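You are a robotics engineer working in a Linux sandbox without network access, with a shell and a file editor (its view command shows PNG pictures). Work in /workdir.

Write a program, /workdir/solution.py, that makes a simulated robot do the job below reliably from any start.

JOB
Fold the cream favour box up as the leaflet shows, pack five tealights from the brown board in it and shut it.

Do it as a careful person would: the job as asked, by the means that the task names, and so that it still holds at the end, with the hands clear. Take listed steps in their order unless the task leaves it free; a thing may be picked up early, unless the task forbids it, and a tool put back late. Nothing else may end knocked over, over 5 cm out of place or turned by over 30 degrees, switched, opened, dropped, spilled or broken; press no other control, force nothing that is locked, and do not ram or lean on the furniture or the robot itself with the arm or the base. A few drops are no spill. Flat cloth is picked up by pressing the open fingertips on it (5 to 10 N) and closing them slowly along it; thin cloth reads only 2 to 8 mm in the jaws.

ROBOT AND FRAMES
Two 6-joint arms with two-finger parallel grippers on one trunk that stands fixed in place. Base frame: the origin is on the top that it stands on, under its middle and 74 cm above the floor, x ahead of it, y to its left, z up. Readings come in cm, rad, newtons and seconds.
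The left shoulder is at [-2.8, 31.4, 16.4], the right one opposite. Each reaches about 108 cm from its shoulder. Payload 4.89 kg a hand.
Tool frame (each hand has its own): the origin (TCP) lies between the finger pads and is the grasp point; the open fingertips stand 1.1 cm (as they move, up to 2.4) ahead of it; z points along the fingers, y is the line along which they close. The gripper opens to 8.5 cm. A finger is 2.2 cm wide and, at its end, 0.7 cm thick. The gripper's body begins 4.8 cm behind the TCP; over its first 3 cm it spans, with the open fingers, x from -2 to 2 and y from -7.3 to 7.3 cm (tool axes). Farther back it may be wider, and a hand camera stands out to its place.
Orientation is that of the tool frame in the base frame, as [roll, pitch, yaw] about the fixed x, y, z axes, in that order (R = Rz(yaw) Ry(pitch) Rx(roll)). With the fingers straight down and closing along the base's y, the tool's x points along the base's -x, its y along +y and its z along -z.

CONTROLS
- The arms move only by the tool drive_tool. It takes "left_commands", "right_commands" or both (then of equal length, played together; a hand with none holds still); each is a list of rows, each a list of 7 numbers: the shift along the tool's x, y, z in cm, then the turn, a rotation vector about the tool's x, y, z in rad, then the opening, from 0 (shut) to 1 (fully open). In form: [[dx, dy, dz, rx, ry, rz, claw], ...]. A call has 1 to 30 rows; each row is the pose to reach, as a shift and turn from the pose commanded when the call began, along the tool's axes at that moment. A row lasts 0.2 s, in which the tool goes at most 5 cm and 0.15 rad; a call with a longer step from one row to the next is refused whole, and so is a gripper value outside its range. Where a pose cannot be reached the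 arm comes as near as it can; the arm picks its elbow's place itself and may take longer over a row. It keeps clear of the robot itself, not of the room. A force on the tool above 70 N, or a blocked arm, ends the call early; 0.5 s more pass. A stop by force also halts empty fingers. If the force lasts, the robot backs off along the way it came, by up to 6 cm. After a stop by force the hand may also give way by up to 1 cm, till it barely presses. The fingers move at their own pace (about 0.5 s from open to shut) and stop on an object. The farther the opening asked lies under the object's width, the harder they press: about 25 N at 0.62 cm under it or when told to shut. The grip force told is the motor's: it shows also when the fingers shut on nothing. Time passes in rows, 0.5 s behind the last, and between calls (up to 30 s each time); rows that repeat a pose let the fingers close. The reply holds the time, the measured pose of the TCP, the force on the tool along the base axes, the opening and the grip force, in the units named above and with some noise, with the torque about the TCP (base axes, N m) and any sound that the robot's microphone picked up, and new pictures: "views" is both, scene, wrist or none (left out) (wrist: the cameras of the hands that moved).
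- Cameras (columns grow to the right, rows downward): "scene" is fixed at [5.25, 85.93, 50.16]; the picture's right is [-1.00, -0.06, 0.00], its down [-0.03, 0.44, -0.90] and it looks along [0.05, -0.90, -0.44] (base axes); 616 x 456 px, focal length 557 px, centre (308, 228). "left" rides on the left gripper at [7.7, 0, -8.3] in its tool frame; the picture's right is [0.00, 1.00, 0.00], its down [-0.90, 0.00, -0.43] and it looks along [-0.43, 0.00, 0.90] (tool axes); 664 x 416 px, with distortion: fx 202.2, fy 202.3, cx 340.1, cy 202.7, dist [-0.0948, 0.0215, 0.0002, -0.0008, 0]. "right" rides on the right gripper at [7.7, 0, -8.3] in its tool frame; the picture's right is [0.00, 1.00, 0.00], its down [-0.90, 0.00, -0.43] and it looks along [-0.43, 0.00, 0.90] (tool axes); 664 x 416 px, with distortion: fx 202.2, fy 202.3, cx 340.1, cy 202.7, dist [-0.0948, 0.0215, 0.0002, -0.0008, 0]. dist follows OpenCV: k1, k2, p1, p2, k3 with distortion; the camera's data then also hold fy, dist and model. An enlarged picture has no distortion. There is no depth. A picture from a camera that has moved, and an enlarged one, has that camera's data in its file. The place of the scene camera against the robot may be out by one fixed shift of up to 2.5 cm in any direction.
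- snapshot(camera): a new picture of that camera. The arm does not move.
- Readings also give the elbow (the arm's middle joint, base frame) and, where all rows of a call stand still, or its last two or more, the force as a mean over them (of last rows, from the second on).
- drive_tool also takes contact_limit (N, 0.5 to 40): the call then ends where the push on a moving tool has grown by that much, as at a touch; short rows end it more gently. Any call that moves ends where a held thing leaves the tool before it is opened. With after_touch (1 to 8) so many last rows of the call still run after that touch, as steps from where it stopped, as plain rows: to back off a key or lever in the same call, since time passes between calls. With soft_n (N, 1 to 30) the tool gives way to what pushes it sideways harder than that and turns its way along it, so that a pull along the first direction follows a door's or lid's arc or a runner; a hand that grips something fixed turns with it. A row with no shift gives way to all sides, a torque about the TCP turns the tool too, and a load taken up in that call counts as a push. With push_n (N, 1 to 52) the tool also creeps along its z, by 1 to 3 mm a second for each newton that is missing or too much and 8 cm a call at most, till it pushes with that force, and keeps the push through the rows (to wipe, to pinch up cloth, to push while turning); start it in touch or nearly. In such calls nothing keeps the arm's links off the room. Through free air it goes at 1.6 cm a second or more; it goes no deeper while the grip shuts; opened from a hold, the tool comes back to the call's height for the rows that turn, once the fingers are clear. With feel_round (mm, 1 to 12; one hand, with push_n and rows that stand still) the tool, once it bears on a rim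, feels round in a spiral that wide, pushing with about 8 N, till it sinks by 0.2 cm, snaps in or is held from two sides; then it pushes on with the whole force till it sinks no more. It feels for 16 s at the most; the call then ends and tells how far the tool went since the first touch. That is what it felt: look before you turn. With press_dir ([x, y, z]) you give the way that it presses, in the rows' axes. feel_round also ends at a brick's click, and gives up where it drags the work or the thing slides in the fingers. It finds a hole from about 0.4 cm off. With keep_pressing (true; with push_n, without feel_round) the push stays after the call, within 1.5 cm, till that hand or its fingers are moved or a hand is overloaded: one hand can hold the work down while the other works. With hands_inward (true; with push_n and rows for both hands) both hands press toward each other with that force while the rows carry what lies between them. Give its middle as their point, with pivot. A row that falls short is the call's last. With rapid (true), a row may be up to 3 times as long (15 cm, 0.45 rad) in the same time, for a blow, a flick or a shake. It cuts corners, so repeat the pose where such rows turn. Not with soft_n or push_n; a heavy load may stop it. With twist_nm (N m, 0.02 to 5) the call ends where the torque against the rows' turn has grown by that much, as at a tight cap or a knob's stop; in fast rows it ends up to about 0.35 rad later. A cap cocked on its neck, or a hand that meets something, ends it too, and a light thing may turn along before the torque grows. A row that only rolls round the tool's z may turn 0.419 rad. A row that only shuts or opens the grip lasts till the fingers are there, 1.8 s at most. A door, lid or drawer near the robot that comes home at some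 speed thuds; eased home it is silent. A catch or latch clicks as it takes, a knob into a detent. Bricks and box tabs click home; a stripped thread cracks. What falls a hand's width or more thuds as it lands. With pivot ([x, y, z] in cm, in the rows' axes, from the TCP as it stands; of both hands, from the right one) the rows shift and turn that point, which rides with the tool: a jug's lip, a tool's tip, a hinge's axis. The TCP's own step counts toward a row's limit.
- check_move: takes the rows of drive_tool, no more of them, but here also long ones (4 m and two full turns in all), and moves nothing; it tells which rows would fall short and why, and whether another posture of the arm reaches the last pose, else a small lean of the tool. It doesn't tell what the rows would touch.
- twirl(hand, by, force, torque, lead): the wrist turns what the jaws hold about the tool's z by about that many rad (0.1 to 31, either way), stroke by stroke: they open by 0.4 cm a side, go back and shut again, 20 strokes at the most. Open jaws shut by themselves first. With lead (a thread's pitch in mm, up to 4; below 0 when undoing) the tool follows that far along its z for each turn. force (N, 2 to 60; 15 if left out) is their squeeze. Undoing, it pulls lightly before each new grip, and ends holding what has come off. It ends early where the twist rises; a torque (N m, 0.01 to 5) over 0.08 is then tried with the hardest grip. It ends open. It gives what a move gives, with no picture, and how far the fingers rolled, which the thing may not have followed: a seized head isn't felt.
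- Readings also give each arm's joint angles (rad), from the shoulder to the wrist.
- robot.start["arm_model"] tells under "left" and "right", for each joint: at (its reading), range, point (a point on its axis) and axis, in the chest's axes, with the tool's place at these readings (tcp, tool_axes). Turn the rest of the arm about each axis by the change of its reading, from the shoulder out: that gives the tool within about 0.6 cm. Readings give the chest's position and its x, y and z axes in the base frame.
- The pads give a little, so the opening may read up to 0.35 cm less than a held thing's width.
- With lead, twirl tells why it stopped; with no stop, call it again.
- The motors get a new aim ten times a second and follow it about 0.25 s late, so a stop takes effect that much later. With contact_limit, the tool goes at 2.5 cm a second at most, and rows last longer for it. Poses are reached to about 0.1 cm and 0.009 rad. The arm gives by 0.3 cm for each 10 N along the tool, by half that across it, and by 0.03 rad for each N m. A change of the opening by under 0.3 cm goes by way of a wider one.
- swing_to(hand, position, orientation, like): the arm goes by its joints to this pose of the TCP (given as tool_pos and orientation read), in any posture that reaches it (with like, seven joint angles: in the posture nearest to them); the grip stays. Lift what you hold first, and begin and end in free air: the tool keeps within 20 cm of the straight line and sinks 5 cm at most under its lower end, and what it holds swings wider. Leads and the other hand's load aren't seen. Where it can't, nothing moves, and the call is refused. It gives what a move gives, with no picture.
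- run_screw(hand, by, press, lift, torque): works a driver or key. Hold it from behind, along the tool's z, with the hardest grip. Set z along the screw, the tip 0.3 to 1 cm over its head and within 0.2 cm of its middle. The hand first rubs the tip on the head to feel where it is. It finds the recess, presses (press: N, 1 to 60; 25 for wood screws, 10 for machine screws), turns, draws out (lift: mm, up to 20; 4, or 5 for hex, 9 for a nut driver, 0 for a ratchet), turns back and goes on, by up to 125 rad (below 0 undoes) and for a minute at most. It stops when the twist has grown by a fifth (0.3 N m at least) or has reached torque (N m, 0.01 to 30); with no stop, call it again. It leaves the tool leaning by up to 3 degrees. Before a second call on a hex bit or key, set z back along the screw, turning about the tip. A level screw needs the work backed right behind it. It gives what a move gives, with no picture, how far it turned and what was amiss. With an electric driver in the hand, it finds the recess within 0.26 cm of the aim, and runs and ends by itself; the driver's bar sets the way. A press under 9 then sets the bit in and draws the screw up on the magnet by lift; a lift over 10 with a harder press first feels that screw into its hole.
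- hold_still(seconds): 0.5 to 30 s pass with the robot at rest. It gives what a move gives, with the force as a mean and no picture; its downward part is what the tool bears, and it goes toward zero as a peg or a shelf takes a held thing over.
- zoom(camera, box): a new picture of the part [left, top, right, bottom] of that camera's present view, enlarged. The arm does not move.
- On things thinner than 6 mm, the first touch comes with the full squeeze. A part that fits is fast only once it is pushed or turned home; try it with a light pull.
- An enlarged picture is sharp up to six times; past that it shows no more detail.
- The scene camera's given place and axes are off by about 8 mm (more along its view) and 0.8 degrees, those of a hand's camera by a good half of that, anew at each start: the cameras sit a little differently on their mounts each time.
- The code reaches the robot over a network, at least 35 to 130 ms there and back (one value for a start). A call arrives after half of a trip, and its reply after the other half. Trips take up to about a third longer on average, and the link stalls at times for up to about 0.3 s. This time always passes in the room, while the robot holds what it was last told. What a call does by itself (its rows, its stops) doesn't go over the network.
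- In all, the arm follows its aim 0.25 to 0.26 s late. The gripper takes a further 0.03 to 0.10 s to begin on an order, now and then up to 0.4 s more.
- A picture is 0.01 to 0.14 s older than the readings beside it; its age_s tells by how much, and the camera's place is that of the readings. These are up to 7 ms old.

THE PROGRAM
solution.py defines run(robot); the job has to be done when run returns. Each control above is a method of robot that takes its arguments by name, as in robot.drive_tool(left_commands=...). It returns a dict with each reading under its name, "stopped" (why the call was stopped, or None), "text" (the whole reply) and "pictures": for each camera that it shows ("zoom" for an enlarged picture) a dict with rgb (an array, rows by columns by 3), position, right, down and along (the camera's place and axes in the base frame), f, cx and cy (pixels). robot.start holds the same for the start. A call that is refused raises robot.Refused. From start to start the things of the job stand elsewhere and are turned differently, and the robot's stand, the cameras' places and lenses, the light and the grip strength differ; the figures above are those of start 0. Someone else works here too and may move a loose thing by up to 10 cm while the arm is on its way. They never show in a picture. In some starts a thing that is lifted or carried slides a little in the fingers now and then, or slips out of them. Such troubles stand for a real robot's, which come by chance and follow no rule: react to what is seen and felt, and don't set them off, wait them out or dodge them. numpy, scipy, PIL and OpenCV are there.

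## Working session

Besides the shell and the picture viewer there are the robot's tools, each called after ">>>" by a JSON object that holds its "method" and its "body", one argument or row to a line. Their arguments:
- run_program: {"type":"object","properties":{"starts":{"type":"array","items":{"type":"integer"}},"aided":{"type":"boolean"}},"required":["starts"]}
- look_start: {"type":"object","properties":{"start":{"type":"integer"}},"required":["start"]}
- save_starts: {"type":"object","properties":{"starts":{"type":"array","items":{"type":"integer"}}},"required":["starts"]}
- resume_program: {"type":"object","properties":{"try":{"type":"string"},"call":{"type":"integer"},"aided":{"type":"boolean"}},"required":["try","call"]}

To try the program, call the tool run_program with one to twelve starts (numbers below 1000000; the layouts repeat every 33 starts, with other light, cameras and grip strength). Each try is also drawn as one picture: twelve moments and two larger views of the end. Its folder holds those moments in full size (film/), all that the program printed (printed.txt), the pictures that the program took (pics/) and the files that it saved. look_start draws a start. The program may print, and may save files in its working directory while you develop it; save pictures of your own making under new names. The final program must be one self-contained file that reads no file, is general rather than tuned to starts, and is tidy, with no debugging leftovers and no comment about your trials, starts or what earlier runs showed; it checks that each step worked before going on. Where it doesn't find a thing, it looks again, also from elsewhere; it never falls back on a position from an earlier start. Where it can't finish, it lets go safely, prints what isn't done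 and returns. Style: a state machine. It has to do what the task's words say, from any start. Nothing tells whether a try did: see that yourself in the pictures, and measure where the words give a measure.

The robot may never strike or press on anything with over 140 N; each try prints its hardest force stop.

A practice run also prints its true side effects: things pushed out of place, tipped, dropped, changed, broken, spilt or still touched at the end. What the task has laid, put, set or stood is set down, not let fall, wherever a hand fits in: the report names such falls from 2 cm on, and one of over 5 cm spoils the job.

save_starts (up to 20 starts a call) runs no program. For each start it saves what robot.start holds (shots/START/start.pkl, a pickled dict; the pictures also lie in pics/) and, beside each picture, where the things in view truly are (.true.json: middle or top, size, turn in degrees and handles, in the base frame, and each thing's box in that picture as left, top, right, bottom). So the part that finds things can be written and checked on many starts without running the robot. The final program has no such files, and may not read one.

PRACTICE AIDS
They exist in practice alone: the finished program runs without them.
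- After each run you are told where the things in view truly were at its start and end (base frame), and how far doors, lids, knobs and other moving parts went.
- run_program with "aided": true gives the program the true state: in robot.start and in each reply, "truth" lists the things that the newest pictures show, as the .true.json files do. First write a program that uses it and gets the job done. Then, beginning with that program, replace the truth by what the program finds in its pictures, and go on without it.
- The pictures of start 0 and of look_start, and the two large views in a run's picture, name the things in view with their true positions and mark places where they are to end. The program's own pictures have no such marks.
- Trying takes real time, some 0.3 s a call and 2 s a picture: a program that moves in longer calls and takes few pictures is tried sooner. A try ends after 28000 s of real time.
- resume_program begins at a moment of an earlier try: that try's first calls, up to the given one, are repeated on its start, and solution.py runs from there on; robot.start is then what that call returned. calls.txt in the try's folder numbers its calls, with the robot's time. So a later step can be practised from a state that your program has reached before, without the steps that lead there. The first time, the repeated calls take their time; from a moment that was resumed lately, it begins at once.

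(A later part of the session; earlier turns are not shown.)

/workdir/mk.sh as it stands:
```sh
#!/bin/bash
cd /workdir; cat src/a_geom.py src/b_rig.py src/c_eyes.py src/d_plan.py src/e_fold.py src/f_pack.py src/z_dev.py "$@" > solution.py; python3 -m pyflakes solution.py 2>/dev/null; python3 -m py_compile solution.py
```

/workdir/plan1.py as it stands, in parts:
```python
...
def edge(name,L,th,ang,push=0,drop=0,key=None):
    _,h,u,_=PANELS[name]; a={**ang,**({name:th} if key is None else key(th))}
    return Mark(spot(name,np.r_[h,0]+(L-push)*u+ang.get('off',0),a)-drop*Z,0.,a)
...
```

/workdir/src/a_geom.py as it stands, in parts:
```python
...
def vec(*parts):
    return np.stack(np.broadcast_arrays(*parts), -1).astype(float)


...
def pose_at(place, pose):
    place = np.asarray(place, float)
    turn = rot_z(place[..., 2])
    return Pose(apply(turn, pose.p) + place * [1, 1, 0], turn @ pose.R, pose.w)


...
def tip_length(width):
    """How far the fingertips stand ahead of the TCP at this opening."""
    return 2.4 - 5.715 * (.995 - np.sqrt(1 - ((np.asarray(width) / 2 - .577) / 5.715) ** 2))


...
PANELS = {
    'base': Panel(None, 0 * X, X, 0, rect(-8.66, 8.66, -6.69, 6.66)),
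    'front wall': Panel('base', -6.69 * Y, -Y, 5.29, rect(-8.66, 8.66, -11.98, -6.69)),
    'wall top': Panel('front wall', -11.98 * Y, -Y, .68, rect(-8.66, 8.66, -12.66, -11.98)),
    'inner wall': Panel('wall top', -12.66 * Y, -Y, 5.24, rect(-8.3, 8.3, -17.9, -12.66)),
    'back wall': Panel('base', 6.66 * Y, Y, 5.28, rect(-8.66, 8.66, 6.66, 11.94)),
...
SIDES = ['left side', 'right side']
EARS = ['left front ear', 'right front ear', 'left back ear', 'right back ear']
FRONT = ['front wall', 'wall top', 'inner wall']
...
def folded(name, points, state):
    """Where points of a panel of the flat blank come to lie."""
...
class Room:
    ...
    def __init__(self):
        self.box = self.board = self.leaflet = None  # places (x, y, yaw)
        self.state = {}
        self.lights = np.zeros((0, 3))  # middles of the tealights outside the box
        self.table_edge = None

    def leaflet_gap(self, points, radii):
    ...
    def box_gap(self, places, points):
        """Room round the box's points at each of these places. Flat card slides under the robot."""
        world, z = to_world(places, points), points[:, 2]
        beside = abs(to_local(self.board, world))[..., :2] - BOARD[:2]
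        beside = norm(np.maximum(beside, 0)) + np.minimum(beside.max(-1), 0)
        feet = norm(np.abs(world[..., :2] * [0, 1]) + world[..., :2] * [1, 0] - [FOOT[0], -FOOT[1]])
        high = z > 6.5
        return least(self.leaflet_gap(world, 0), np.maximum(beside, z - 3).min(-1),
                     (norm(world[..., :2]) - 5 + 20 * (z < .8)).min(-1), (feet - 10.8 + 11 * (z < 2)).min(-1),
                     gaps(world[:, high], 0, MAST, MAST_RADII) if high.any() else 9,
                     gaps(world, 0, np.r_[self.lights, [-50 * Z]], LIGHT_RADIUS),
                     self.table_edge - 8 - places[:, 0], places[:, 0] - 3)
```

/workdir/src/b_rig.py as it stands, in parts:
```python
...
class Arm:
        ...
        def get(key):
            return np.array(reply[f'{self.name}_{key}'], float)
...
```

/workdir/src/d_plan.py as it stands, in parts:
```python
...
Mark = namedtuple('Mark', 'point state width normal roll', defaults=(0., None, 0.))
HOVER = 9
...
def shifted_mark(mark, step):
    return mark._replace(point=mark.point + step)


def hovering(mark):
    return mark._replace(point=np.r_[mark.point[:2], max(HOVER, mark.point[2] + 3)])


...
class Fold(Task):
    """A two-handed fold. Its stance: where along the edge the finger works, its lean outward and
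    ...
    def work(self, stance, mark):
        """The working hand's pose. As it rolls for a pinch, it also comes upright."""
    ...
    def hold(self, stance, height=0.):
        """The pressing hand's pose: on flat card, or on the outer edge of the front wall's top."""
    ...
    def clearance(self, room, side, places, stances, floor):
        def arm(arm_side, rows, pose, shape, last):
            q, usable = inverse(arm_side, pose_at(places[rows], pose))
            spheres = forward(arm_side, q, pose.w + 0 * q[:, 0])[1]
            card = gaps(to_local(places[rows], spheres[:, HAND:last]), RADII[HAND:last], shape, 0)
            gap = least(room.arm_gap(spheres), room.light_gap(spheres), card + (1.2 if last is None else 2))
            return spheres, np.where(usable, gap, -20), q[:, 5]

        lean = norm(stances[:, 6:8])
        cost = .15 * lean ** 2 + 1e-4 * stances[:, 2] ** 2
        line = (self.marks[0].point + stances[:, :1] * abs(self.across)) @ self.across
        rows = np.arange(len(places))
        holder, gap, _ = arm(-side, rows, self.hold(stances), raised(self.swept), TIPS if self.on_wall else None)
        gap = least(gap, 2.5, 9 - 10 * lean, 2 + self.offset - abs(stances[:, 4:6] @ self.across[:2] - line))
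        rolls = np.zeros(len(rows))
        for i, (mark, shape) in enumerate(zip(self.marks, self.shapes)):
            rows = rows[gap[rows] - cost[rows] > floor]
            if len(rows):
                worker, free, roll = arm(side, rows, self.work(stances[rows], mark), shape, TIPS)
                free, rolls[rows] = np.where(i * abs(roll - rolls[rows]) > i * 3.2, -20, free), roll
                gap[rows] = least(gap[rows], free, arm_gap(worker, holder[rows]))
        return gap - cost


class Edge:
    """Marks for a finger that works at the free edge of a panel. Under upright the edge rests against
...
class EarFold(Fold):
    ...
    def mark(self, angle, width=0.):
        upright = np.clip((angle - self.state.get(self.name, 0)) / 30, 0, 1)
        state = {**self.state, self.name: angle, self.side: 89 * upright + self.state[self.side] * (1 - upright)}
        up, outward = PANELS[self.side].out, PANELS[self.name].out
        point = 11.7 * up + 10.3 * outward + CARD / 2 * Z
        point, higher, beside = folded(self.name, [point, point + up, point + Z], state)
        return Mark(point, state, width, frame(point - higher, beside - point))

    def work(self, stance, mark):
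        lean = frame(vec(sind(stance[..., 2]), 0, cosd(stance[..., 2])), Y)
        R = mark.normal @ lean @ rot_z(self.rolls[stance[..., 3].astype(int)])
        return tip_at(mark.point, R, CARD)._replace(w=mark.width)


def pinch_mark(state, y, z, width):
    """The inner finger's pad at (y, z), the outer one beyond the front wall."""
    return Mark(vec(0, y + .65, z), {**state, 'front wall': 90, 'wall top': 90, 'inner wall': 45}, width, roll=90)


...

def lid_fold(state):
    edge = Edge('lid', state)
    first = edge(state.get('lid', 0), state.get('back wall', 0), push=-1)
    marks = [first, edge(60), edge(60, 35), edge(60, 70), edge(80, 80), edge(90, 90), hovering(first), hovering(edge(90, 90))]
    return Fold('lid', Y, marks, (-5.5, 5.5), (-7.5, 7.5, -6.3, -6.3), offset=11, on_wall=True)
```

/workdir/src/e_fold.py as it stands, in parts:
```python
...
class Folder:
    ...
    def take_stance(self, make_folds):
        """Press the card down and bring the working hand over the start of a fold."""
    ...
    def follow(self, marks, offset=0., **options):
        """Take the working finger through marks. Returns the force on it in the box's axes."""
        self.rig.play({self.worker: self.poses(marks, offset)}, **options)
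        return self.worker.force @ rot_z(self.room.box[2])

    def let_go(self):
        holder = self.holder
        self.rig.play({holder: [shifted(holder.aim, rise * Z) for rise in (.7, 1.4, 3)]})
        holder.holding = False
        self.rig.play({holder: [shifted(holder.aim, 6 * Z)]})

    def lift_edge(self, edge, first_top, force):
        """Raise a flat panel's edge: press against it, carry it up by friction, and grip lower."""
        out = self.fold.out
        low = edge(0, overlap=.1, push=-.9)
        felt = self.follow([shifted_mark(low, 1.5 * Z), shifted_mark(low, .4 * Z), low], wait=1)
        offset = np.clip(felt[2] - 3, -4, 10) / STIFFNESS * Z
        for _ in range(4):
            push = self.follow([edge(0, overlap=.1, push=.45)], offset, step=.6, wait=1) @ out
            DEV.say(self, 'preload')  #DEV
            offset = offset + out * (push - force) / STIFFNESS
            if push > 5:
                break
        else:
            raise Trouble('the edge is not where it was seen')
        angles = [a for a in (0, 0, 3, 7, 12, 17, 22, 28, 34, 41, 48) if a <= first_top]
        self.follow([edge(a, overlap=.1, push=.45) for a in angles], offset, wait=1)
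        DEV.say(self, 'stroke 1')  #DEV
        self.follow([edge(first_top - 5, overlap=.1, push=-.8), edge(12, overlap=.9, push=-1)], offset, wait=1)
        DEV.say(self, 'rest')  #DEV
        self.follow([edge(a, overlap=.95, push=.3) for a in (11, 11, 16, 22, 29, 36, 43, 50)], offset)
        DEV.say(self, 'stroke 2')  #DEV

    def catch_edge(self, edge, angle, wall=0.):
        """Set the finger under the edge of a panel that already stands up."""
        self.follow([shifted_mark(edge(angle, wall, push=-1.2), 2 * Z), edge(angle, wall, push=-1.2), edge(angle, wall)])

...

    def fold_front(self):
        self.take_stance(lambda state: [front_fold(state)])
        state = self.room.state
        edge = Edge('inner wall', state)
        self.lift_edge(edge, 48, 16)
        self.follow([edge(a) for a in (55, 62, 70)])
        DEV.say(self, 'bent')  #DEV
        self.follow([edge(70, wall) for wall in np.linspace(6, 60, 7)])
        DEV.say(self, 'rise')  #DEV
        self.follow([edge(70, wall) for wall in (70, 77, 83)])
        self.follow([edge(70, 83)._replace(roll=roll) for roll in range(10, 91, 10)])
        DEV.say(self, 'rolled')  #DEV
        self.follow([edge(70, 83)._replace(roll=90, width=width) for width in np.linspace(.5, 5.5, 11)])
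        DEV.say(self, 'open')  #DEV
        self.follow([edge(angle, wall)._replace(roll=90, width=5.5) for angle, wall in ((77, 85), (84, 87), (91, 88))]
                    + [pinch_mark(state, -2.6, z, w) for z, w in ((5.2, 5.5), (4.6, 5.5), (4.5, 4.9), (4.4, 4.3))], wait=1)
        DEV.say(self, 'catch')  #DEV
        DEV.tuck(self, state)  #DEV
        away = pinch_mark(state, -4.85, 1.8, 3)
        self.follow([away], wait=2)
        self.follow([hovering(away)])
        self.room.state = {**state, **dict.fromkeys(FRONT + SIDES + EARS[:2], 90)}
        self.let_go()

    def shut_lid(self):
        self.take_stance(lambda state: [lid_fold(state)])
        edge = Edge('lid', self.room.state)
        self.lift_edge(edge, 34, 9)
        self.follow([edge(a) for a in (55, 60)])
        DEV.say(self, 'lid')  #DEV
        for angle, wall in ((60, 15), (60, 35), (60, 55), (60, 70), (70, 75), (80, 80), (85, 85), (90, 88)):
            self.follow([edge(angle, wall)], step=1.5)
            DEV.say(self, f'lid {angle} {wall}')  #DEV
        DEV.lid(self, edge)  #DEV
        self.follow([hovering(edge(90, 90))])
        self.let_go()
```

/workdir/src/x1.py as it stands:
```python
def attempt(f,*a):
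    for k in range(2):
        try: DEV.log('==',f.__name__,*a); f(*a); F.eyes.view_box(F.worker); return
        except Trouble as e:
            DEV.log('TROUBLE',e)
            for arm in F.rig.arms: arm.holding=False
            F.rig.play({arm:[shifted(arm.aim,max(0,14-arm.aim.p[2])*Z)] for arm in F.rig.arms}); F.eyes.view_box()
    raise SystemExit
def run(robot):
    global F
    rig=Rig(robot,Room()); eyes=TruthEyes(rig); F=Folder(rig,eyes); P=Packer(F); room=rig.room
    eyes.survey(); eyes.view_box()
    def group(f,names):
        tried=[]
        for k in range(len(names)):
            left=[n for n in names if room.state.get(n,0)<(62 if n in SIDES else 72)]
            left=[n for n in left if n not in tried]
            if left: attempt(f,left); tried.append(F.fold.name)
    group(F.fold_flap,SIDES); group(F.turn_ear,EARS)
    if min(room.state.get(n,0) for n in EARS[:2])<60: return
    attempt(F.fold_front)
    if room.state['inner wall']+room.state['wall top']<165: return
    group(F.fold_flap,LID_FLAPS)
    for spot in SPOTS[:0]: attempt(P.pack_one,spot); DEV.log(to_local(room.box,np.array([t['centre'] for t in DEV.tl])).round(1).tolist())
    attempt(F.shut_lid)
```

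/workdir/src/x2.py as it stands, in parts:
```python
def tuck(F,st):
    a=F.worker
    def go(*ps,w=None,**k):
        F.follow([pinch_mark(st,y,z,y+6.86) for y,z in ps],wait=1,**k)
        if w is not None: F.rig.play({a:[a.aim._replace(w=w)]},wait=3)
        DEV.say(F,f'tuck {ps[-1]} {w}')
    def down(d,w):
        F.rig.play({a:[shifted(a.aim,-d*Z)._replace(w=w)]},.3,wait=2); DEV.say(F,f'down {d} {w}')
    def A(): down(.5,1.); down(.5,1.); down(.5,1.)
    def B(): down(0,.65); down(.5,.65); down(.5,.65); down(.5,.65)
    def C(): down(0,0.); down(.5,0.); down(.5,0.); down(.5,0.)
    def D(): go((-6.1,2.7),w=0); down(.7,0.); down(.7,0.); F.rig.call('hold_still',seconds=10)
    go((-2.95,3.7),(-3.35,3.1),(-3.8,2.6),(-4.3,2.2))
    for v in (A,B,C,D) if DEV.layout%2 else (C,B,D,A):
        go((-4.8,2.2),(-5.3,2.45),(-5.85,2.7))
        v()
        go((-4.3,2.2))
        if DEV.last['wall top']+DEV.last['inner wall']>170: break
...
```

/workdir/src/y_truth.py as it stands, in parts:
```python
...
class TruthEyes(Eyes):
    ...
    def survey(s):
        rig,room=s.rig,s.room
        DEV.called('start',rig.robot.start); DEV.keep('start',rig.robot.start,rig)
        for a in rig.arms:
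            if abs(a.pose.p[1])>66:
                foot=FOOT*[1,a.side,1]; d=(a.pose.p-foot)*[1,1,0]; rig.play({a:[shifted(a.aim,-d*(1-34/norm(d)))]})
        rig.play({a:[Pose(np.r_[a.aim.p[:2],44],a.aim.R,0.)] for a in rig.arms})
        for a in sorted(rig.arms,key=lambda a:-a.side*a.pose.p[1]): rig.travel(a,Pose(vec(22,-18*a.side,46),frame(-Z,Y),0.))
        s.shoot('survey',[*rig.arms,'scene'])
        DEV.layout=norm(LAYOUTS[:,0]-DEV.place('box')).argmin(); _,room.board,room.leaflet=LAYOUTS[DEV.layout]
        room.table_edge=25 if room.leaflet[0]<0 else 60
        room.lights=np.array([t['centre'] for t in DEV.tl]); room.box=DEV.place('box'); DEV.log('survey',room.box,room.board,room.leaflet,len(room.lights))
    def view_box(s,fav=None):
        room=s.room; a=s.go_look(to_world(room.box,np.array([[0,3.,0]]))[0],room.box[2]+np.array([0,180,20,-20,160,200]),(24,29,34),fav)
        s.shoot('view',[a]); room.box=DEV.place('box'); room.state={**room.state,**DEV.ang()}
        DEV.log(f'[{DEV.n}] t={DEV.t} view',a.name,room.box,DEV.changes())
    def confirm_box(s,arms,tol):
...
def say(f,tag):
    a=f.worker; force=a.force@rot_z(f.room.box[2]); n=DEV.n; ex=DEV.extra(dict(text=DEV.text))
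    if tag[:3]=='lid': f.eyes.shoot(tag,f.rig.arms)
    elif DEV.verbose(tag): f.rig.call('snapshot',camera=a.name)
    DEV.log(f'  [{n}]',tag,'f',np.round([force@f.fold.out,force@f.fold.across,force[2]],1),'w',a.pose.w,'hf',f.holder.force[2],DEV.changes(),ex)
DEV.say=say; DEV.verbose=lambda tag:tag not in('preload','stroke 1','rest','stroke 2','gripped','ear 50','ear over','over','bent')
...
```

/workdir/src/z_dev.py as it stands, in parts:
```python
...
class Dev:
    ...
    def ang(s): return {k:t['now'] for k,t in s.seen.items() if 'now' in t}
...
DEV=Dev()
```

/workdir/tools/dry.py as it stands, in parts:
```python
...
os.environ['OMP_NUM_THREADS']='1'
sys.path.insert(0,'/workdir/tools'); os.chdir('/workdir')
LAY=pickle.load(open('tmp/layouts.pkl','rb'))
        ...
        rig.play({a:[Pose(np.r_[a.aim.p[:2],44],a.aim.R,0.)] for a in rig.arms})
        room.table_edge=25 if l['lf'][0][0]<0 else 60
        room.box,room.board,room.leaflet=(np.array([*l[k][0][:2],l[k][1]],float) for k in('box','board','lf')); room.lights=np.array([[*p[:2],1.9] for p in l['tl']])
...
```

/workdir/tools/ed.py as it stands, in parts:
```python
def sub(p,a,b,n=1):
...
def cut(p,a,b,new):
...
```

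View /workdir/tmp/m1.png

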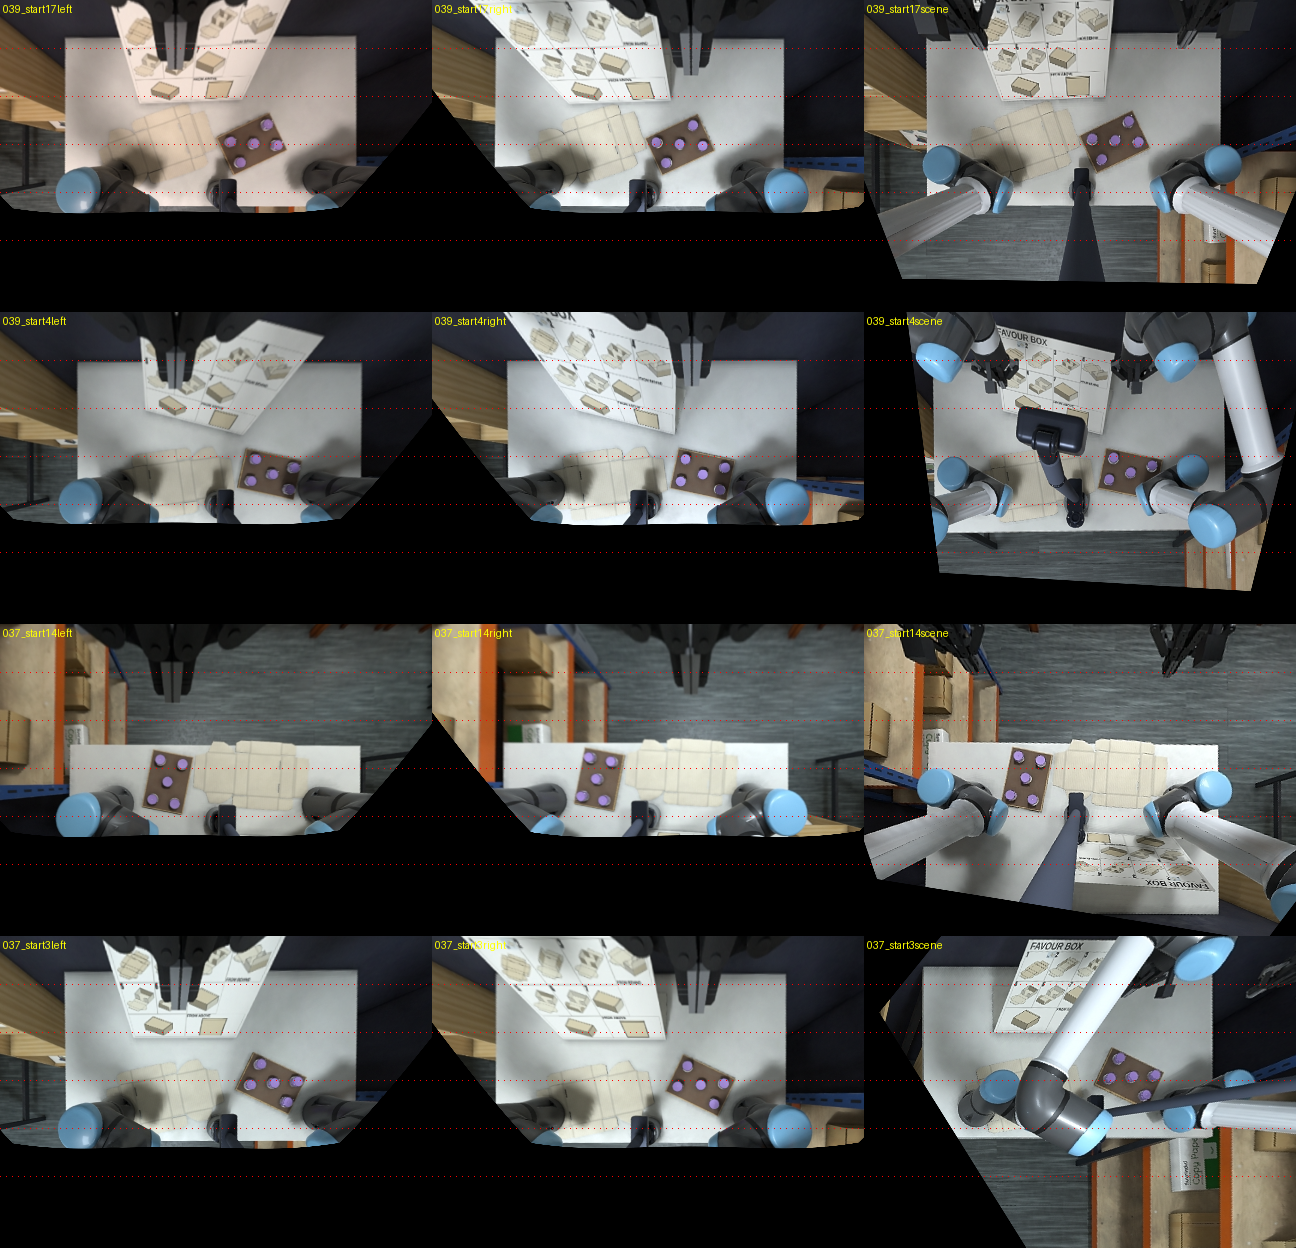

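```bash
cd /workdir; cat > tmp/p1.py <<'EOF'
import sys; sys.path.insert(0,'/workdir/tools')
from ed import *
sub('src/a_geom.py',"        self.table_edge = None\n","""        self.table = None  # x of its back and front edge

    def table_gap(self, points):
        return np.minimum(points[..., 0] - self.table[0], self.table[1] - points[..., 0])
""")
sub('src/a_geom.py',"self.table_edge - 8 - places[:, 0], places[:, 0] - 3)","self.table_gap(places) - 7)")
sub('src/d_plan.py',"""        rolls = np.zeros(len(rows))
""","""        for pose in (self.hold(stances), self.work(stances, self.marks[0]))[:2 if self.marks[0].point[2] < 1 else 1]:
            gap = np.minimum(gap, room.table_gap(pose_at(places, pose).p) - .5)
        rolls = np.zeros(len(rows))
""")
cut('src/d_plan.py',"def pinch_mark","def lid_fold",'''def crease_mark(state, *angles):
    """The fingertip on the inner wall, so near its crease that the narrow wall top bends instead."""
    state = {**state, **dict(zip(FRONT, angles))}
    return Mark(folded('inner wall', PANELS['inner wall'].hinge - .7 * Y, state), state)


def pinch_mark(state, y, z, width):
    """The inner finger's pad at (y, z), the outer one beyond the front wall."""
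    return Mark(vec(0, y + .65, z), {**state, 'front wall': 90, 'wall top': 90, 'inner wall': 45}, width, roll=90)


def straddling(mark):
    return mark._replace(width=5.5, roll=90)


def front_angles(state):
    return state.get('front wall', 0), state.get('wall top', 0) + state.get('inner wall', 0)


def front_fold(state):
    edge, (wall, bend) = Edge('inner wall', state), front_angles(state)
    first, ready = edge(bend, wall, push=-1), hovering(edge(60, 48))
    marks = [first, edge(70), edge(70, 40), edge(70, 86)] if wall < 35 else [first]
    marks += [hovering(first), crease_mark(state, 35, 20, 15), crease_mark(state, 90, 90, 28), ready._replace(roll=45),
              straddling(ready), straddling(edge(100, 48)), pinch_mark(state, -2.6, 4.5, 5.5),
              pinch_mark(state, -5.8, 1, 1), hovering(pinch_mark(state, -5, 0, 3))]
    return Fold('inner wall', -Y, marks, (-2, 2), (-6.5, 6.5, 1.5, 5), (-8, -1), (90, 270, 90, 270), 6)


''')
cut('src/e_fold.py',"        self.follow([edge(first_top - 5","    def catch_edge",'''        rest = first_top - 23
        self.follow([edge(first_top - 5, overlap=.1, push=-.8), edge(rest + 1, overlap=1, push=-1)], offset, wait=1)
        DEV.say(self, 'rest')  #DEV
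        self.follow([edge(a, overlap=1, push=.3) for a in (rest, *np.arange(rest, 54, 6))], offset)
        DEV.say(self, 'stroke 2')  #DEV

''')
cut('src/e_fold.py',"    def fold_front","    def shut_lid",'''    def fold_front(self):
        self.take_stance(lambda state: [front_fold(state)])
        state = self.room.state
        edge, (wall, bend) = Edge('inner wall', state), front_angles(state)
        if wall < 35:
            self.raise_front(edge, wall, bend)
            wall, bend = 51, 33
        if bend < 60:
            self.flatten_top(state)
            wall, bend = 51, 78
        self.roll_over(edge, wall, bend)
        self.tuck_tabs(state)
        self.room.state = {**state, **dict.fromkeys(FRONT + SIDES + EARS[:2], 90)}
        self.let_go()

    def raise_front(self, edge, wall, bend):
        if wall + bend < 20:
            self.lift_edge(edge, 41, 16)
        else:
            self.catch_edge(edge, bend - 5, wall)
        self.follow([edge(a, wall) for a in (56, 63, 70)] + [edge(70, a) for a in np.linspace(wall, 83, 11)], wait=1)
        DEV.say(self, 'up')  #DEV
        self.follow([edge(*angles) for angles in ((58, 80), (48, 70), (38, 58), (28, 45), (20, 36))])

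    def flatten_top(self, state):
        """Bend the wall top square by itself; bent less, it would keep the tabs out of their slots."""
        marks = [crease_mark(state, *angles) for angles in (
            (32, 20, 15), (42, 20, 15), (52, 22, 18), (65, 28, 22), (78, 32, 25), (90, 35, 28), (92, 55, 28), (92, 75, 28))]
        self.follow([shifted_mark(marks[0], 3 * Z)] + marks, wait=1)
        DEV.say(self, 'crease')  #DEV
        self.follow([shifted_mark(marks[-1], vec(0, .2, -1.1))], step=.4, wait=3)
        DEV.say(self, 'flat')  #DEV
        self.follow([crease_mark(state, wall, 50, 22) for wall in (88, 75, 62, 48, 36)])

    def roll_over(self, edge, wall, bend):
        """The inner finger rolls the inner wall over; the outer one comes down behind the front wall."""
        near = edge(bend - 18, wall - 3)
        self.follow([shifted_mark(near, -4 * Y)] + [hovering(near)._replace(roll=roll) for roll in range(0, 91, 15)])
        self.follow([straddling(hovering(near)), straddling(near)], wait=1)
        DEV.say(self, 'open')  #DEV
        self.follow([straddling(edge(bend, a)) for a in np.linspace(wall, 84, 6)]
                    + [straddling(edge(a, 87)) for a in np.linspace(bend, 108, 5)], wait=1)
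        DEV.say(self, 'catch')  #DEV

    def tuck_tabs(self, state):
        """Pinch the two walls together low down, where the fingers have most leverage, then press the tabs home."""
        def pinch(*points):
            self.follow([pinch_mark(state, y, z, y + 6.86) for y, z in points], wait=1)

        self.follow([pinch_mark(state, -2.6, z, width) for z, width in ((4.5, 5.5), (4.4, 4.9))])
        pinch((-2.6, 4.3), (-2.85, 3.4), (-3.25, 2.5), (-3.7, 1.8))
        for _ in range(5):
            pinch((-4.2, 1.35))
            DEV.say(self, 'low')  #DEV
            pinch((-4.7, 1.3), (-5.3, 1.45), (-5.9, 1.6))
            self.follow([pinch_mark(state, -6.38, 1.7, 0.)], wait=3)
            DEV.say(self, 'shut')  #DEV
            if self.worker.pose.w < 1.15:
                break
        self.follow([pinch_mark(state, -6.05, z, .65) for z in (1.6, 1.3, 1)], wait=2)
        DEV.say(self, 'down')  #DEV
        self.follow([pinch_mark(state, -5, 1.2, 2.7)], wait=2)
        DEV.say(self, 'loose')  #DEV
        self.follow([pinch_mark(state, -5, 7.5, 2.7), pinch_mark(state, -6.2, 7.5, 0.)], wait=2)
        self.follow([pinch_mark(state, -6.2, z, 0.) for z in (6.2, 5.7, 5.3, 5, 4.7)], wait=2)
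        DEV.say(self, 'home')  #DEV
        self.follow([pinch_mark(state, -6.2, z, 0.) for z in (6, HOVER)])

''')
sub('src/e_fold.py',"self.lift_edge(edge, 34, 9)","self.lift_edge(edge, 48, 9)")
sub('src/y_truth.py',"room.table_edge=25 if room.leaflet[0]<0 else 60","room.table=(-35,25) if room.leaflet[0]<0 else (-4,60)",0)
sub('tools/dry.py',"room.table_edge=25 if l['lf'][0][0]<0 else 60","room.table=(-35,25) if l['lf'][0][0]<0 else (-4,60)")
sub('src/x1.py',"    attempt(F.fold_front)\n","    for k in range(2):\n        if room.state.get('front wall',0)<80: attempt(F.fold_front)\n")
sub('src/y_truth.py',"room.state={**room.state,**DEV.ang()}\n","room.state={**room.state,**DEV.ang()}\n")
sub('src/y_truth.py',"'w',a.pose.w,","'w',a.pose.w,'z',round(a.pose.p[2]+tip_length(a.pose.w)*a.pose.R[2,2],2),")
cut('src/x2.py',"def tuck","def lid","")
EOF
python3 tmp/p1.py; ./mk.sh src/y_truth.py src/x1.py src/x2.py; grep -B12 -A3 "!!!" tmp/dry5805.txt | cut -c1-220 | tail -30; tail -5 tmp/dry5805.txt;  (timeout 500 python3 tools/dry.py 25 & timeout 500 python3 tools/dry.py 1; wait)
```

```text
   stop: as much as was asked |  [ 1.4  -0.09  2.58  2.22  1.93  1.46]
 touch -0.05000000000000182 [ 0.  0. 35.]
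== fold_flap ['right side']
 plan right side 2.4 -1 [ 3.67 -3.05  6.04  1.29 -4.46  0.92 -0.08  0.41 16.58]
   stop: as much as was asked |  [ 1.13  0.49  2.02  2.81  1.3  -2.4 ]
 touch -0.05000000000000138 [ 0.  0. 35.]
== turn_ear ['left front ear', 'right front ear', 'left back ear', 'right back ear']
 plan left front ear -20.0 -1 [  0.     0.    -0.05   1.48   3.64   6.74  -0.     0.   106.22]
 plan right front ear -6.0 1 [ 0.    0.   -3.52  1.78 -6.5  10.    0.47  0.03  2.61]
 plan left back ear 1.7 1 [ 0.    0.   16.67  0.01  5.88 -3.67  0.6   0.11 92.63]
   stop: as much as was asked |  [ 1.74 -0.18  2.71  2.26  2.05  0.4 ]
 touch -0.049999999999996936 [ 0.  0. 35.]
!!! left ok False jump 0.12 gap 7.1 room 3.1 qmin [ 0.6  -0.5   0.39  0.37  1.3   0.43] qmax [ 2.04 -0.14  2.47  1.86  2.04  0.83]
== turn_ear ['left front ear', 'right front ear', 'right back ear']
 plan left front ear -20.0 -1 [  0.     0.    -0.01   0.2   -3.28   3.01  -0.     0.   177.24]
 plan right front ear -6.1 1 [   0.      0.     -3.89    1.27   -6.11    1.45    0.6     0.33 -168.23]
 down False -0.09999999999999609 4.1 [ 0.  0. 35.]
 slid 4.1 [ 0.  0. 35.]
 open 4.8 [ 0.  0. 35.]
== pack_one (90, [(-2, -0.5), (-2.6, 1.5), (-2.6, 3.4), (-0.6, 3.4)])
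 plan tealight 2.5 -1 [  1.93 -52.37   0.12   1.76]
25 0100010011000000 bad 0 sim 957 cpu 107
log /workdir/tmp/dry6141.txt
1 0000010111000000 bad 3 sim 912 cpu 112
log /workdir/tmp/dry6142.txt
```

>>> {"method": "run_program", "body": {
  "starts": [4,25,1,11],
  "aided": true
}}

```text
start 4: the program ran to its end; ended at 575 s after 267 calls; force stops 0; side effects: none; picture: runs/040_start4/film.png
truly, at the start (base frame, cm): cream favour box middle [8.2, 21.5, 0.2], turned -172.0 degrees; tealight middle [15.1, -31.0, 1.9], turned -175.0 degrees; cream favour box inside top [8.3, 21.3, 0.3], turned -172.0 degrees; tealight middle [9.7, -13.5, 1.9], turned 151.0 degrees; tealight middle [6.3, -29.1, 1.9], turned -158.0 degrees; tealight middle [12.4, -22.2, 1.9], turned 168.0 degrees; tealight middle [18.5, -15.4, 1.9], turned 134.0 degrees; box leaflet middle [43.1, 7.0, 13.3], turned -104.0 degrees; cream favour box left lid wing middle [20.9, 4.7, 0.2], turned to 0.0 degrees (shut 90.0, open 0.0); cream favour box left back ear middle [20.7, 13.9, 0.2], turned to 0.0 degrees (shut 90.0, open 0.0); cream favour box lid flap middle [12.0, -4.7, 0.2], turned to 0.0 degrees (shut 90.0, open 0.0); cream favour box lid middle [10.8, 3.5, 0.2], turned to -0.0 degrees (shut 90.0, open 0.0); cream favour box left side middle [19.4, 23.1, 0.2], turned to -0.0 degrees (shut 90.0, open 0.0); cream favour box back wall middle [9.6, 12.2, 0.2], turned to -0.0 degrees (shut 90.0, open 0.0); brown board middle [12.4, -22.2, 0.5], turned 168.0 degrees
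truly, at the end (base frame, cm): cream favour box middle [29.4, 35.1, 0.2], turned 120.0 degrees; tealight middle [15.1, -31.0, 1.9], turned -175.0 degrees; cream favour box inside top [29.3, 35.0, 0.3], turned 120.0 degrees; tealight middle [9.7, -13.5, 1.9], turned 151.0 degrees; tealight middle [6.3, -29.1, 1.9], turned -158.0 degrees; tealight middle [12.4, -22.2, 1.9], turned 168.0 degrees; tealight middle [18.5, -15.4, 1.9], turned 134.0 degrees; cream favour box left back ear middle [26.7, 26.8, 3.0], turned to 87.1 degrees (shut 90.0, open 0.0); cream favour box left side middle [33.7, 27.5, 2.8], turned to 86.8 degrees (shut 90.0, open 0.0); cream favour box left front ear middle [37.3, 32.8, 3.0], turned to 101.1 degrees (shut 90.0, open 0.0); cream favour box right back ear middle [20.8, 37.1, 3.0], turned to 87.1 degrees (shut 90.0, open 0.0); cream favour box right front ear middle [31.5, 43.2, 3.0], turned to 100.8 degrees (shut 90.0, open 0.0); cream favour box right side middle [25.0, 42.8, 2.8], turned to 85.3 degrees (shut 90.0, open 0.0); cream favour box back wall middle [21.3, 30.5, 0.2], turned to -0.0 degrees (shut 90.0, open 0.0); cream favour box inner wall middle [37.1, 39.5, 1.0], turned to 53.5 degrees (shut 90.0, open 0.0); cream favour box front wall middle [37.5, 39.7, 0.6], turned to 9.7 degrees (shut 90.0, open 0.0)
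truly, parts that move: cream favour box left lid wing turns from 90 (shut) to 0 (open) degrees: 0 at the start, 0 to 0 on the way, 0 at the end; cream favour box left back ear turns from 90 (shut) to 0 (open) degrees: 0 at the start, -46.3 to 149.9 on the way, 87.1 at the end; cream favour box lid flap turns from 90 (shut) to 0 (open) degrees: 0 at the start, 0 to 0 on the way, 0 at the end; cream favour box lid turns from 90 (shut) to 0 (open) degrees: -0 at the start, -0.1 to 0.7 on the way, -0 at the end; cream favour box left side turns from 90 (shut) to 0 (open) degrees: -0 at the start, -0 to 151.3 on the way, 86.8 at the end; cream favour box back wall turns from 90 (shut) to 0 (open) degrees: -0 at the start, -0.1 to 0.7 on the way, -0 at the end; cream favour box front wall turns from 90 (shut) to 0 (open) degrees: -0 at the start, -0.2 to 90.2 on the way, 9.7 at the end; cream favour box left front ear turns from 90 (shut) to 0 (open) degrees: -0 at the start, -46.3 to 150.6 on the way, 101.1 at the end

start 25: the program ran to its end; ended at 854 s after 388 calls; force stops 0; side effects: none; picture: runs/040_start25/film.png
truly, at the start (base frame, cm): cream favour box middle [18.0, 27.5, 0.2], turned -8.0 degrees; tealight middle [19.5, -12.7, 1.9], turned 71.0 degrees; cream favour box inside top [18.1, 27.6, 0.3], turned -8.0 degrees; tealight middle [3.3, -21.2, 1.9], turned 105.0 degrees; tealight middle [3.5, -12.2, 1.9], turned 122.0 degrees; tealight middle [19.2, -21.7, 1.9], turned 54.0 degrees; tealight middle [11.4, -17.0, 1.9], turned 88.0 degrees; box leaflet middle [48.3, -0.5, 13.3], turned -93.0 degrees; cream favour box right front ear middle [27.9, 16.7, 0.2], turned to -0.0 degrees (shut 90.0, open 0.0); cream favour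 box right side middle [29.2, 25.9, 0.2], turned to -0.0 degrees (shut 90.0, open 0.0)
truly, at the end (base frame, cm): cream favour box middle [25.1, 6.7, 0.2], turned -11.0 degrees; tealight middle [19.5, -12.7, 1.9], turned 71.0 degrees; cream favour box inside top [25.1, 6.8, 0.3], turned -11.0 degrees; tealight middle [3.3, -21.2, 1.9], turned 105.0 degrees; tealight middle [3.5, -12.2, 1.9], turned 122.0 degrees; tealight middle [19.2, -21.7, 1.9], turned 54.0 degrees; tealight middle [11.4, -17.0, 1.9], turned 88.0 degrees; cream favour box wall top middle [23.9, 0.4, 5.5], turned to 86.4 degrees (shut 90.0, open 0.0); cream favour box right back ear middle [31.9, 11.9, 2.8], turned to 87.1 degrees (shut 90.0, open 0.0); cream favour box right side middle [33.5, 5.0, 2.8], turned to 90.2 degrees (shut 90.0, open 0.0); cream favour box inner wall middle [23.9, 0.8, 2.9], turned to 92.8 degrees (shut 90.0, open 0.0); cream favour box front wall middle [23.8, 0.1, 2.8], turned to 89.5 degrees (shut 90.0, open 0.0); cream favour box left back ear middle [20.6, 14.1, 2.8], turned to 87.2 degrees (shut 90.0, open 0.0); cream favour box left side middle [16.6, 8.3, 2.8], turned to 89.8 degrees (shut 90.0, open 0.0); cream favour box left front ear middle [18.2, 1.5, 2.8], turned to 89.6 degrees (shut 90.0, open 0.0); cream favour box back wall middle [26.8, 15.8, 0.2], turned to -0.1 degrees (shut 90.0, open 0.0)
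truly, parts that move: cream favour box right front ear turns from 90 (shut) to 0 (open) degrees: -0 at the start, -60.6 to 149.9 on the way, 89.6 at the end; cream favour box right side turns from 90 (shut) to 0 (open) degrees: -0 at the start, -0 to 155.4 on the way, 90.2 at the end; cream favour box right back ear turns from 90 (shut) to 0 (open) degrees: 0 at the start, -60.5 to 150 on the way, 87.1 at the end; cream favour box front wall turns from 90 (shut) to 0 (open) degrees: -0 at the start, -0.2 to 90.8 on the way, 89.5 at the end; cream favour box back wall turns from 90 (shut) to 0 (open) degrees: -0 at the start, -0.3 to 0.2 on the way, -0.1 at the end; cream favour box wall top turns from 90 (shut) to 0 (open) degrees: -0 at the start, -0 to 97.1 on the way, 86.4 at the end; cream favour box inner wall turns from 90 (shut) to 0 (open) degrees: 0 at the start, 0 to 110.7 on the way, 92.8 at the end; cream favour box right lid wing turns from 90 (shut) to 0 (open) degrees: 0 at the start, 0 to 155 on the way, 92.2 at the end

start 1: the program ran to its end; ended at 530 s after 264 calls; force stops 1, the hardest at 70 N; side effects: none; picture: runs/040_start1/film.png
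truly, at the start (base frame, cm): cream favour box middle [18.1, 16.4, 0.2], turned 149.0 degrees; tealight middle [8.1, -24.6, 1.9], turned -115.0 degrees; cream favour box inside top [18.0, 16.3, 0.3], turned 149.0 degrees; tealight middle [24.0, -26.8, 1.9], turned -64.0 degrees; tealight middle [16.7, -21.2, 1.9], turned -98.0 degrees; tealight middle [9.3, -15.7, 1.9], turned -132.0 degrees; tealight middle [25.2, -17.9, 1.9], turned -81.0 degrees; box leaflet middle [47.1, 3.3, 13.3], turned -95.0 degrees; cream favour box left side middle [27.8, 10.5, 0.2], turned to -0.0 degrees (shut 90.0, open 0.0); cream favour box left front ear middle [32.6, 18.4, 0.2], turned to -0.0 degrees (shut 90.0, open 0.0); cream favour box left back ear middle [22.9, 2.7, 0.2], turned to 0.0 degrees (shut 90.0, open 0.0); cream favour box left lid wing middle [17.2, -4.6, 0.2], turned to 0.0 degrees (shut 90.0, open 0.0); cream favour box front wall middle [23.0, 24.4, 0.2], turned to -0.0 degrees (shut 90.0, open 0.0); cream favour box wall top middle [24.5, 26.9, 0.2], turned to -0.0 degrees (shut 90.0, open 0.0)
truly, at the end (base frame, cm): cream favour box middle [16.4, 14.6, 0.2], turned 109.0 degrees; tealight middle [8.1, -24.7, 1.9], turned -114.0 degrees; cream favour box inside top [16.2, 14.5, 0.3], turned 109.0 degrees; tealight middle [24.0, -26.8, 1.9], turned -63.0 degrees; tealight middle [16.7, -21.3, 1.9], turned -97.0 degrees; tealight middle [9.3, -15.8, 1.9], turned -131.0 degrees; tealight middle [25.2, -17.9, 1.9], turned -80.0 degrees; cream favour box right back ear middle [8.4, 17.8, 2.8], turned to 86.9 degrees (shut 90.0, open 0.0); cream favour box inner wall middle [25.6, 17.8, 6.8], turned to 15.7 degrees (shut 90.0, open 0.0); cream favour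 box right side middle [13.6, 22.7, 2.8], turned to 90.7 degrees (shut 90.0, open 0.0); cream favour box left back ear middle [12.1, 7.1, 2.8], turned to 86.2 degrees (shut 90.0, open 0.0); cream favour box right front ear middle [20.5, 22.0, 2.8], turned to 89.6 degrees (shut 90.0, open 0.0); cream favour box left side middle [19.2, 6.4, 2.8], turned to 90.8 degrees (shut 90.0, open 0.0); cream favour box back wall middle [7.6, 11.5, 0.2], turned to 0.0 degrees (shut 90.0, open 0.0); cream favour box wall top middle [26.4, 18.0, 4.0], turned to 52.8 degrees (shut 90.0, open 0.0); cream favour box left front ear middle [24.3, 11.3, 2.8], turned to 88.3 degrees (shut 90.0, open 0.0)
truly, parts that move: cream favour box left side turns from 90 (shut) to 0 (open) degrees: -0 at the start, -0 to 151.8 on the way, 90.8 at the end; cream favour box left front ear turns from 90 (shut) to 0 (open) degrees: -0 at the start, -48.3 to 157.6 on the way, 88.3 at the end; cream favour box left back ear turns from 90 (shut) to 0 (open) degrees: 0 at the start, -48.2 to 145.4 on the way, 86.2 at the end; cream favour box left lid wing turns from 90 (shut) to 0 (open) degrees: 0 at the start, 0 to 0.1 on the way, 0.1 at the end; cream favour box front wall turns from 90 (shut) to 0 (open) degrees: -0 at the start, -0.1 to 90.8 on the way, 41 at the end; cream favour box wall top turns from 90 (shut) to 0 (open) degrees: -0 at the start, -0 to 99.6 on the way, 52.8 at the end; cream favour box back wall turns from 90 (shut) to 0 (open) degrees: -0 at the start, -0.8 to 1.3 on the way, 0 at the end; cream favour box right side turns from 90 (shut) to 0 (open) degrees: -0 at the start, -0 to 153.7 on the way, 90.7 at the end

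start 11: the program ran to its end; ended at 503 s after 224 calls; force stops 2, the hardest at 75 N; side effects: none; picture: runs/040_start11/film.png
truly, at the start (base frame, cm): cream favour box middle [13.4, 22.5, 0.2], turned 3.0 degrees; tealight middle [6.8, -24.2, 1.9], turned -127.0 degrees; cream favour box inside top [13.4, 22.6, 0.3], turned 3.0 degrees; tealight middle [9.9, -15.7, 1.9], turned -144.0 degrees; tealight middle [21.9, -29.6, 1.9], turned -76.0 degrees; tealight middle [24.9, -21.1, 1.9], turned -93.0 degrees; box leaflet middle [47.9, 2.0, 13.3], turned -90.0 degrees; cream favour box right front ear middle [25.2, 13.9, 0.2], turned to -0.0 degrees (shut 90.0, open 0.0); brown board middle [15.9, -22.6, 0.5], turned -110.0 degrees; cream favour box inner wall middle [14.3, 7.2, 0.2], turned to 0.0 degrees (shut 90.0, open 0.0); cream favour box wall top middle [14.1, 10.2, 0.2], turned to -0.0 degrees (shut 90.0, open 0.0); cream favour box right side middle [24.7, 23.1, 0.2], turned to -0.0 degrees (shut 90.0, open 0.0)
truly, at the end (base frame, cm): cream favour box middle [21.9, 12.2, 0.2], turned 21.0 degrees; tealight middle [6.8, -24.2, 1.9], turned -127.0 degrees; cream favour box inside top [21.9, 12.3, 0.3], turned 21.0 degrees; tealight middle [9.9, -15.7, 1.9], turned -144.0 degrees; tealight middle [21.9, -29.6, 1.9], turned -76.0 degrees; tealight middle [24.9, -21.1, 1.9], turned -93.0 degrees; tealight middle [15.9, -22.6, 1.9], turned -110.0 degrees; cream favour box inner wall middle [25.2, 3.6, 6.9], turned to 14.5 degrees (shut 90.0, open 0.0); cream favour box right side middle [30.0, 15.2, 2.8], turned to 89.8 degrees (shut 90.0, open 0.0); cream favour box right back ear middle [25.0, 20.2, 2.8], turned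 to 87.1 degrees (shut 90.0, open 0.0); cream favour box right front ear middle [29.5, 8.2, 2.8], turned to 89.0 degrees (shut 90.0, open 0.0); cream favour box wall top middle [25.6, 2.5, 4.2], turned to 58.1 degrees (shut 90.0, open 0.0); cream favour box left back ear middle [14.3, 16.2, 2.8], turned to 86.8 degrees (shut 90.0, open 0.0); cream favour box left front ear middle [18.8, 4.2, 2.8], turned to 89.4 degrees (shut 90.0, open 0.0); cream favour box left side middle [13.8, 9.1, 2.8], turned to 89.6 degrees (shut 90.0, open 0.0); cream favour box front wall middle [25.0, 4.1, 2.0], turned to 44.3 degrees (shut 90.0, open 0.0)
truly, parts that move: cream favour box right front ear turns from 90 (shut) to 0 (open) degrees: -0 at the start, -64.9 to 149.9 on the way, 89 at the end; cream favour box inner wall turns from 90 (shut) to 0 (open) degrees: 0 at the start, 0 to 43.2 on the way, 14.5 at the end; cream favour box wall top turns from 90 (shut) to 0 (open) degrees: -0 at the start, -0 to 98.9 on the way, 58.1 at the end; cream favour box right side turns from 90 (shut) to 0 (open) degrees: -0 at the start, -0 to 156.7 on the way, 89.8 at the end; cream favour box back wall turns from 90 (shut) to 0 (open) degrees: -0 at the start, -0.3 to 0.4 on the way, 0 at the end; cream favour box right back ear turns from 90 (shut) to 0 (open) degrees: 0 at the start, -64.9 to 150 on the way, 87.1 at the end; cream favour box front wall turns from 90 (shut) to 0 (open) degrees: -0 at the start, -0.2 to 91 on the way, 44.3 at the end; cream favour box left side turns from 90 (shut) to 0 (open) degrees: -0 at the start, -0 to 152.9 on the way, 89.6 at the end
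```

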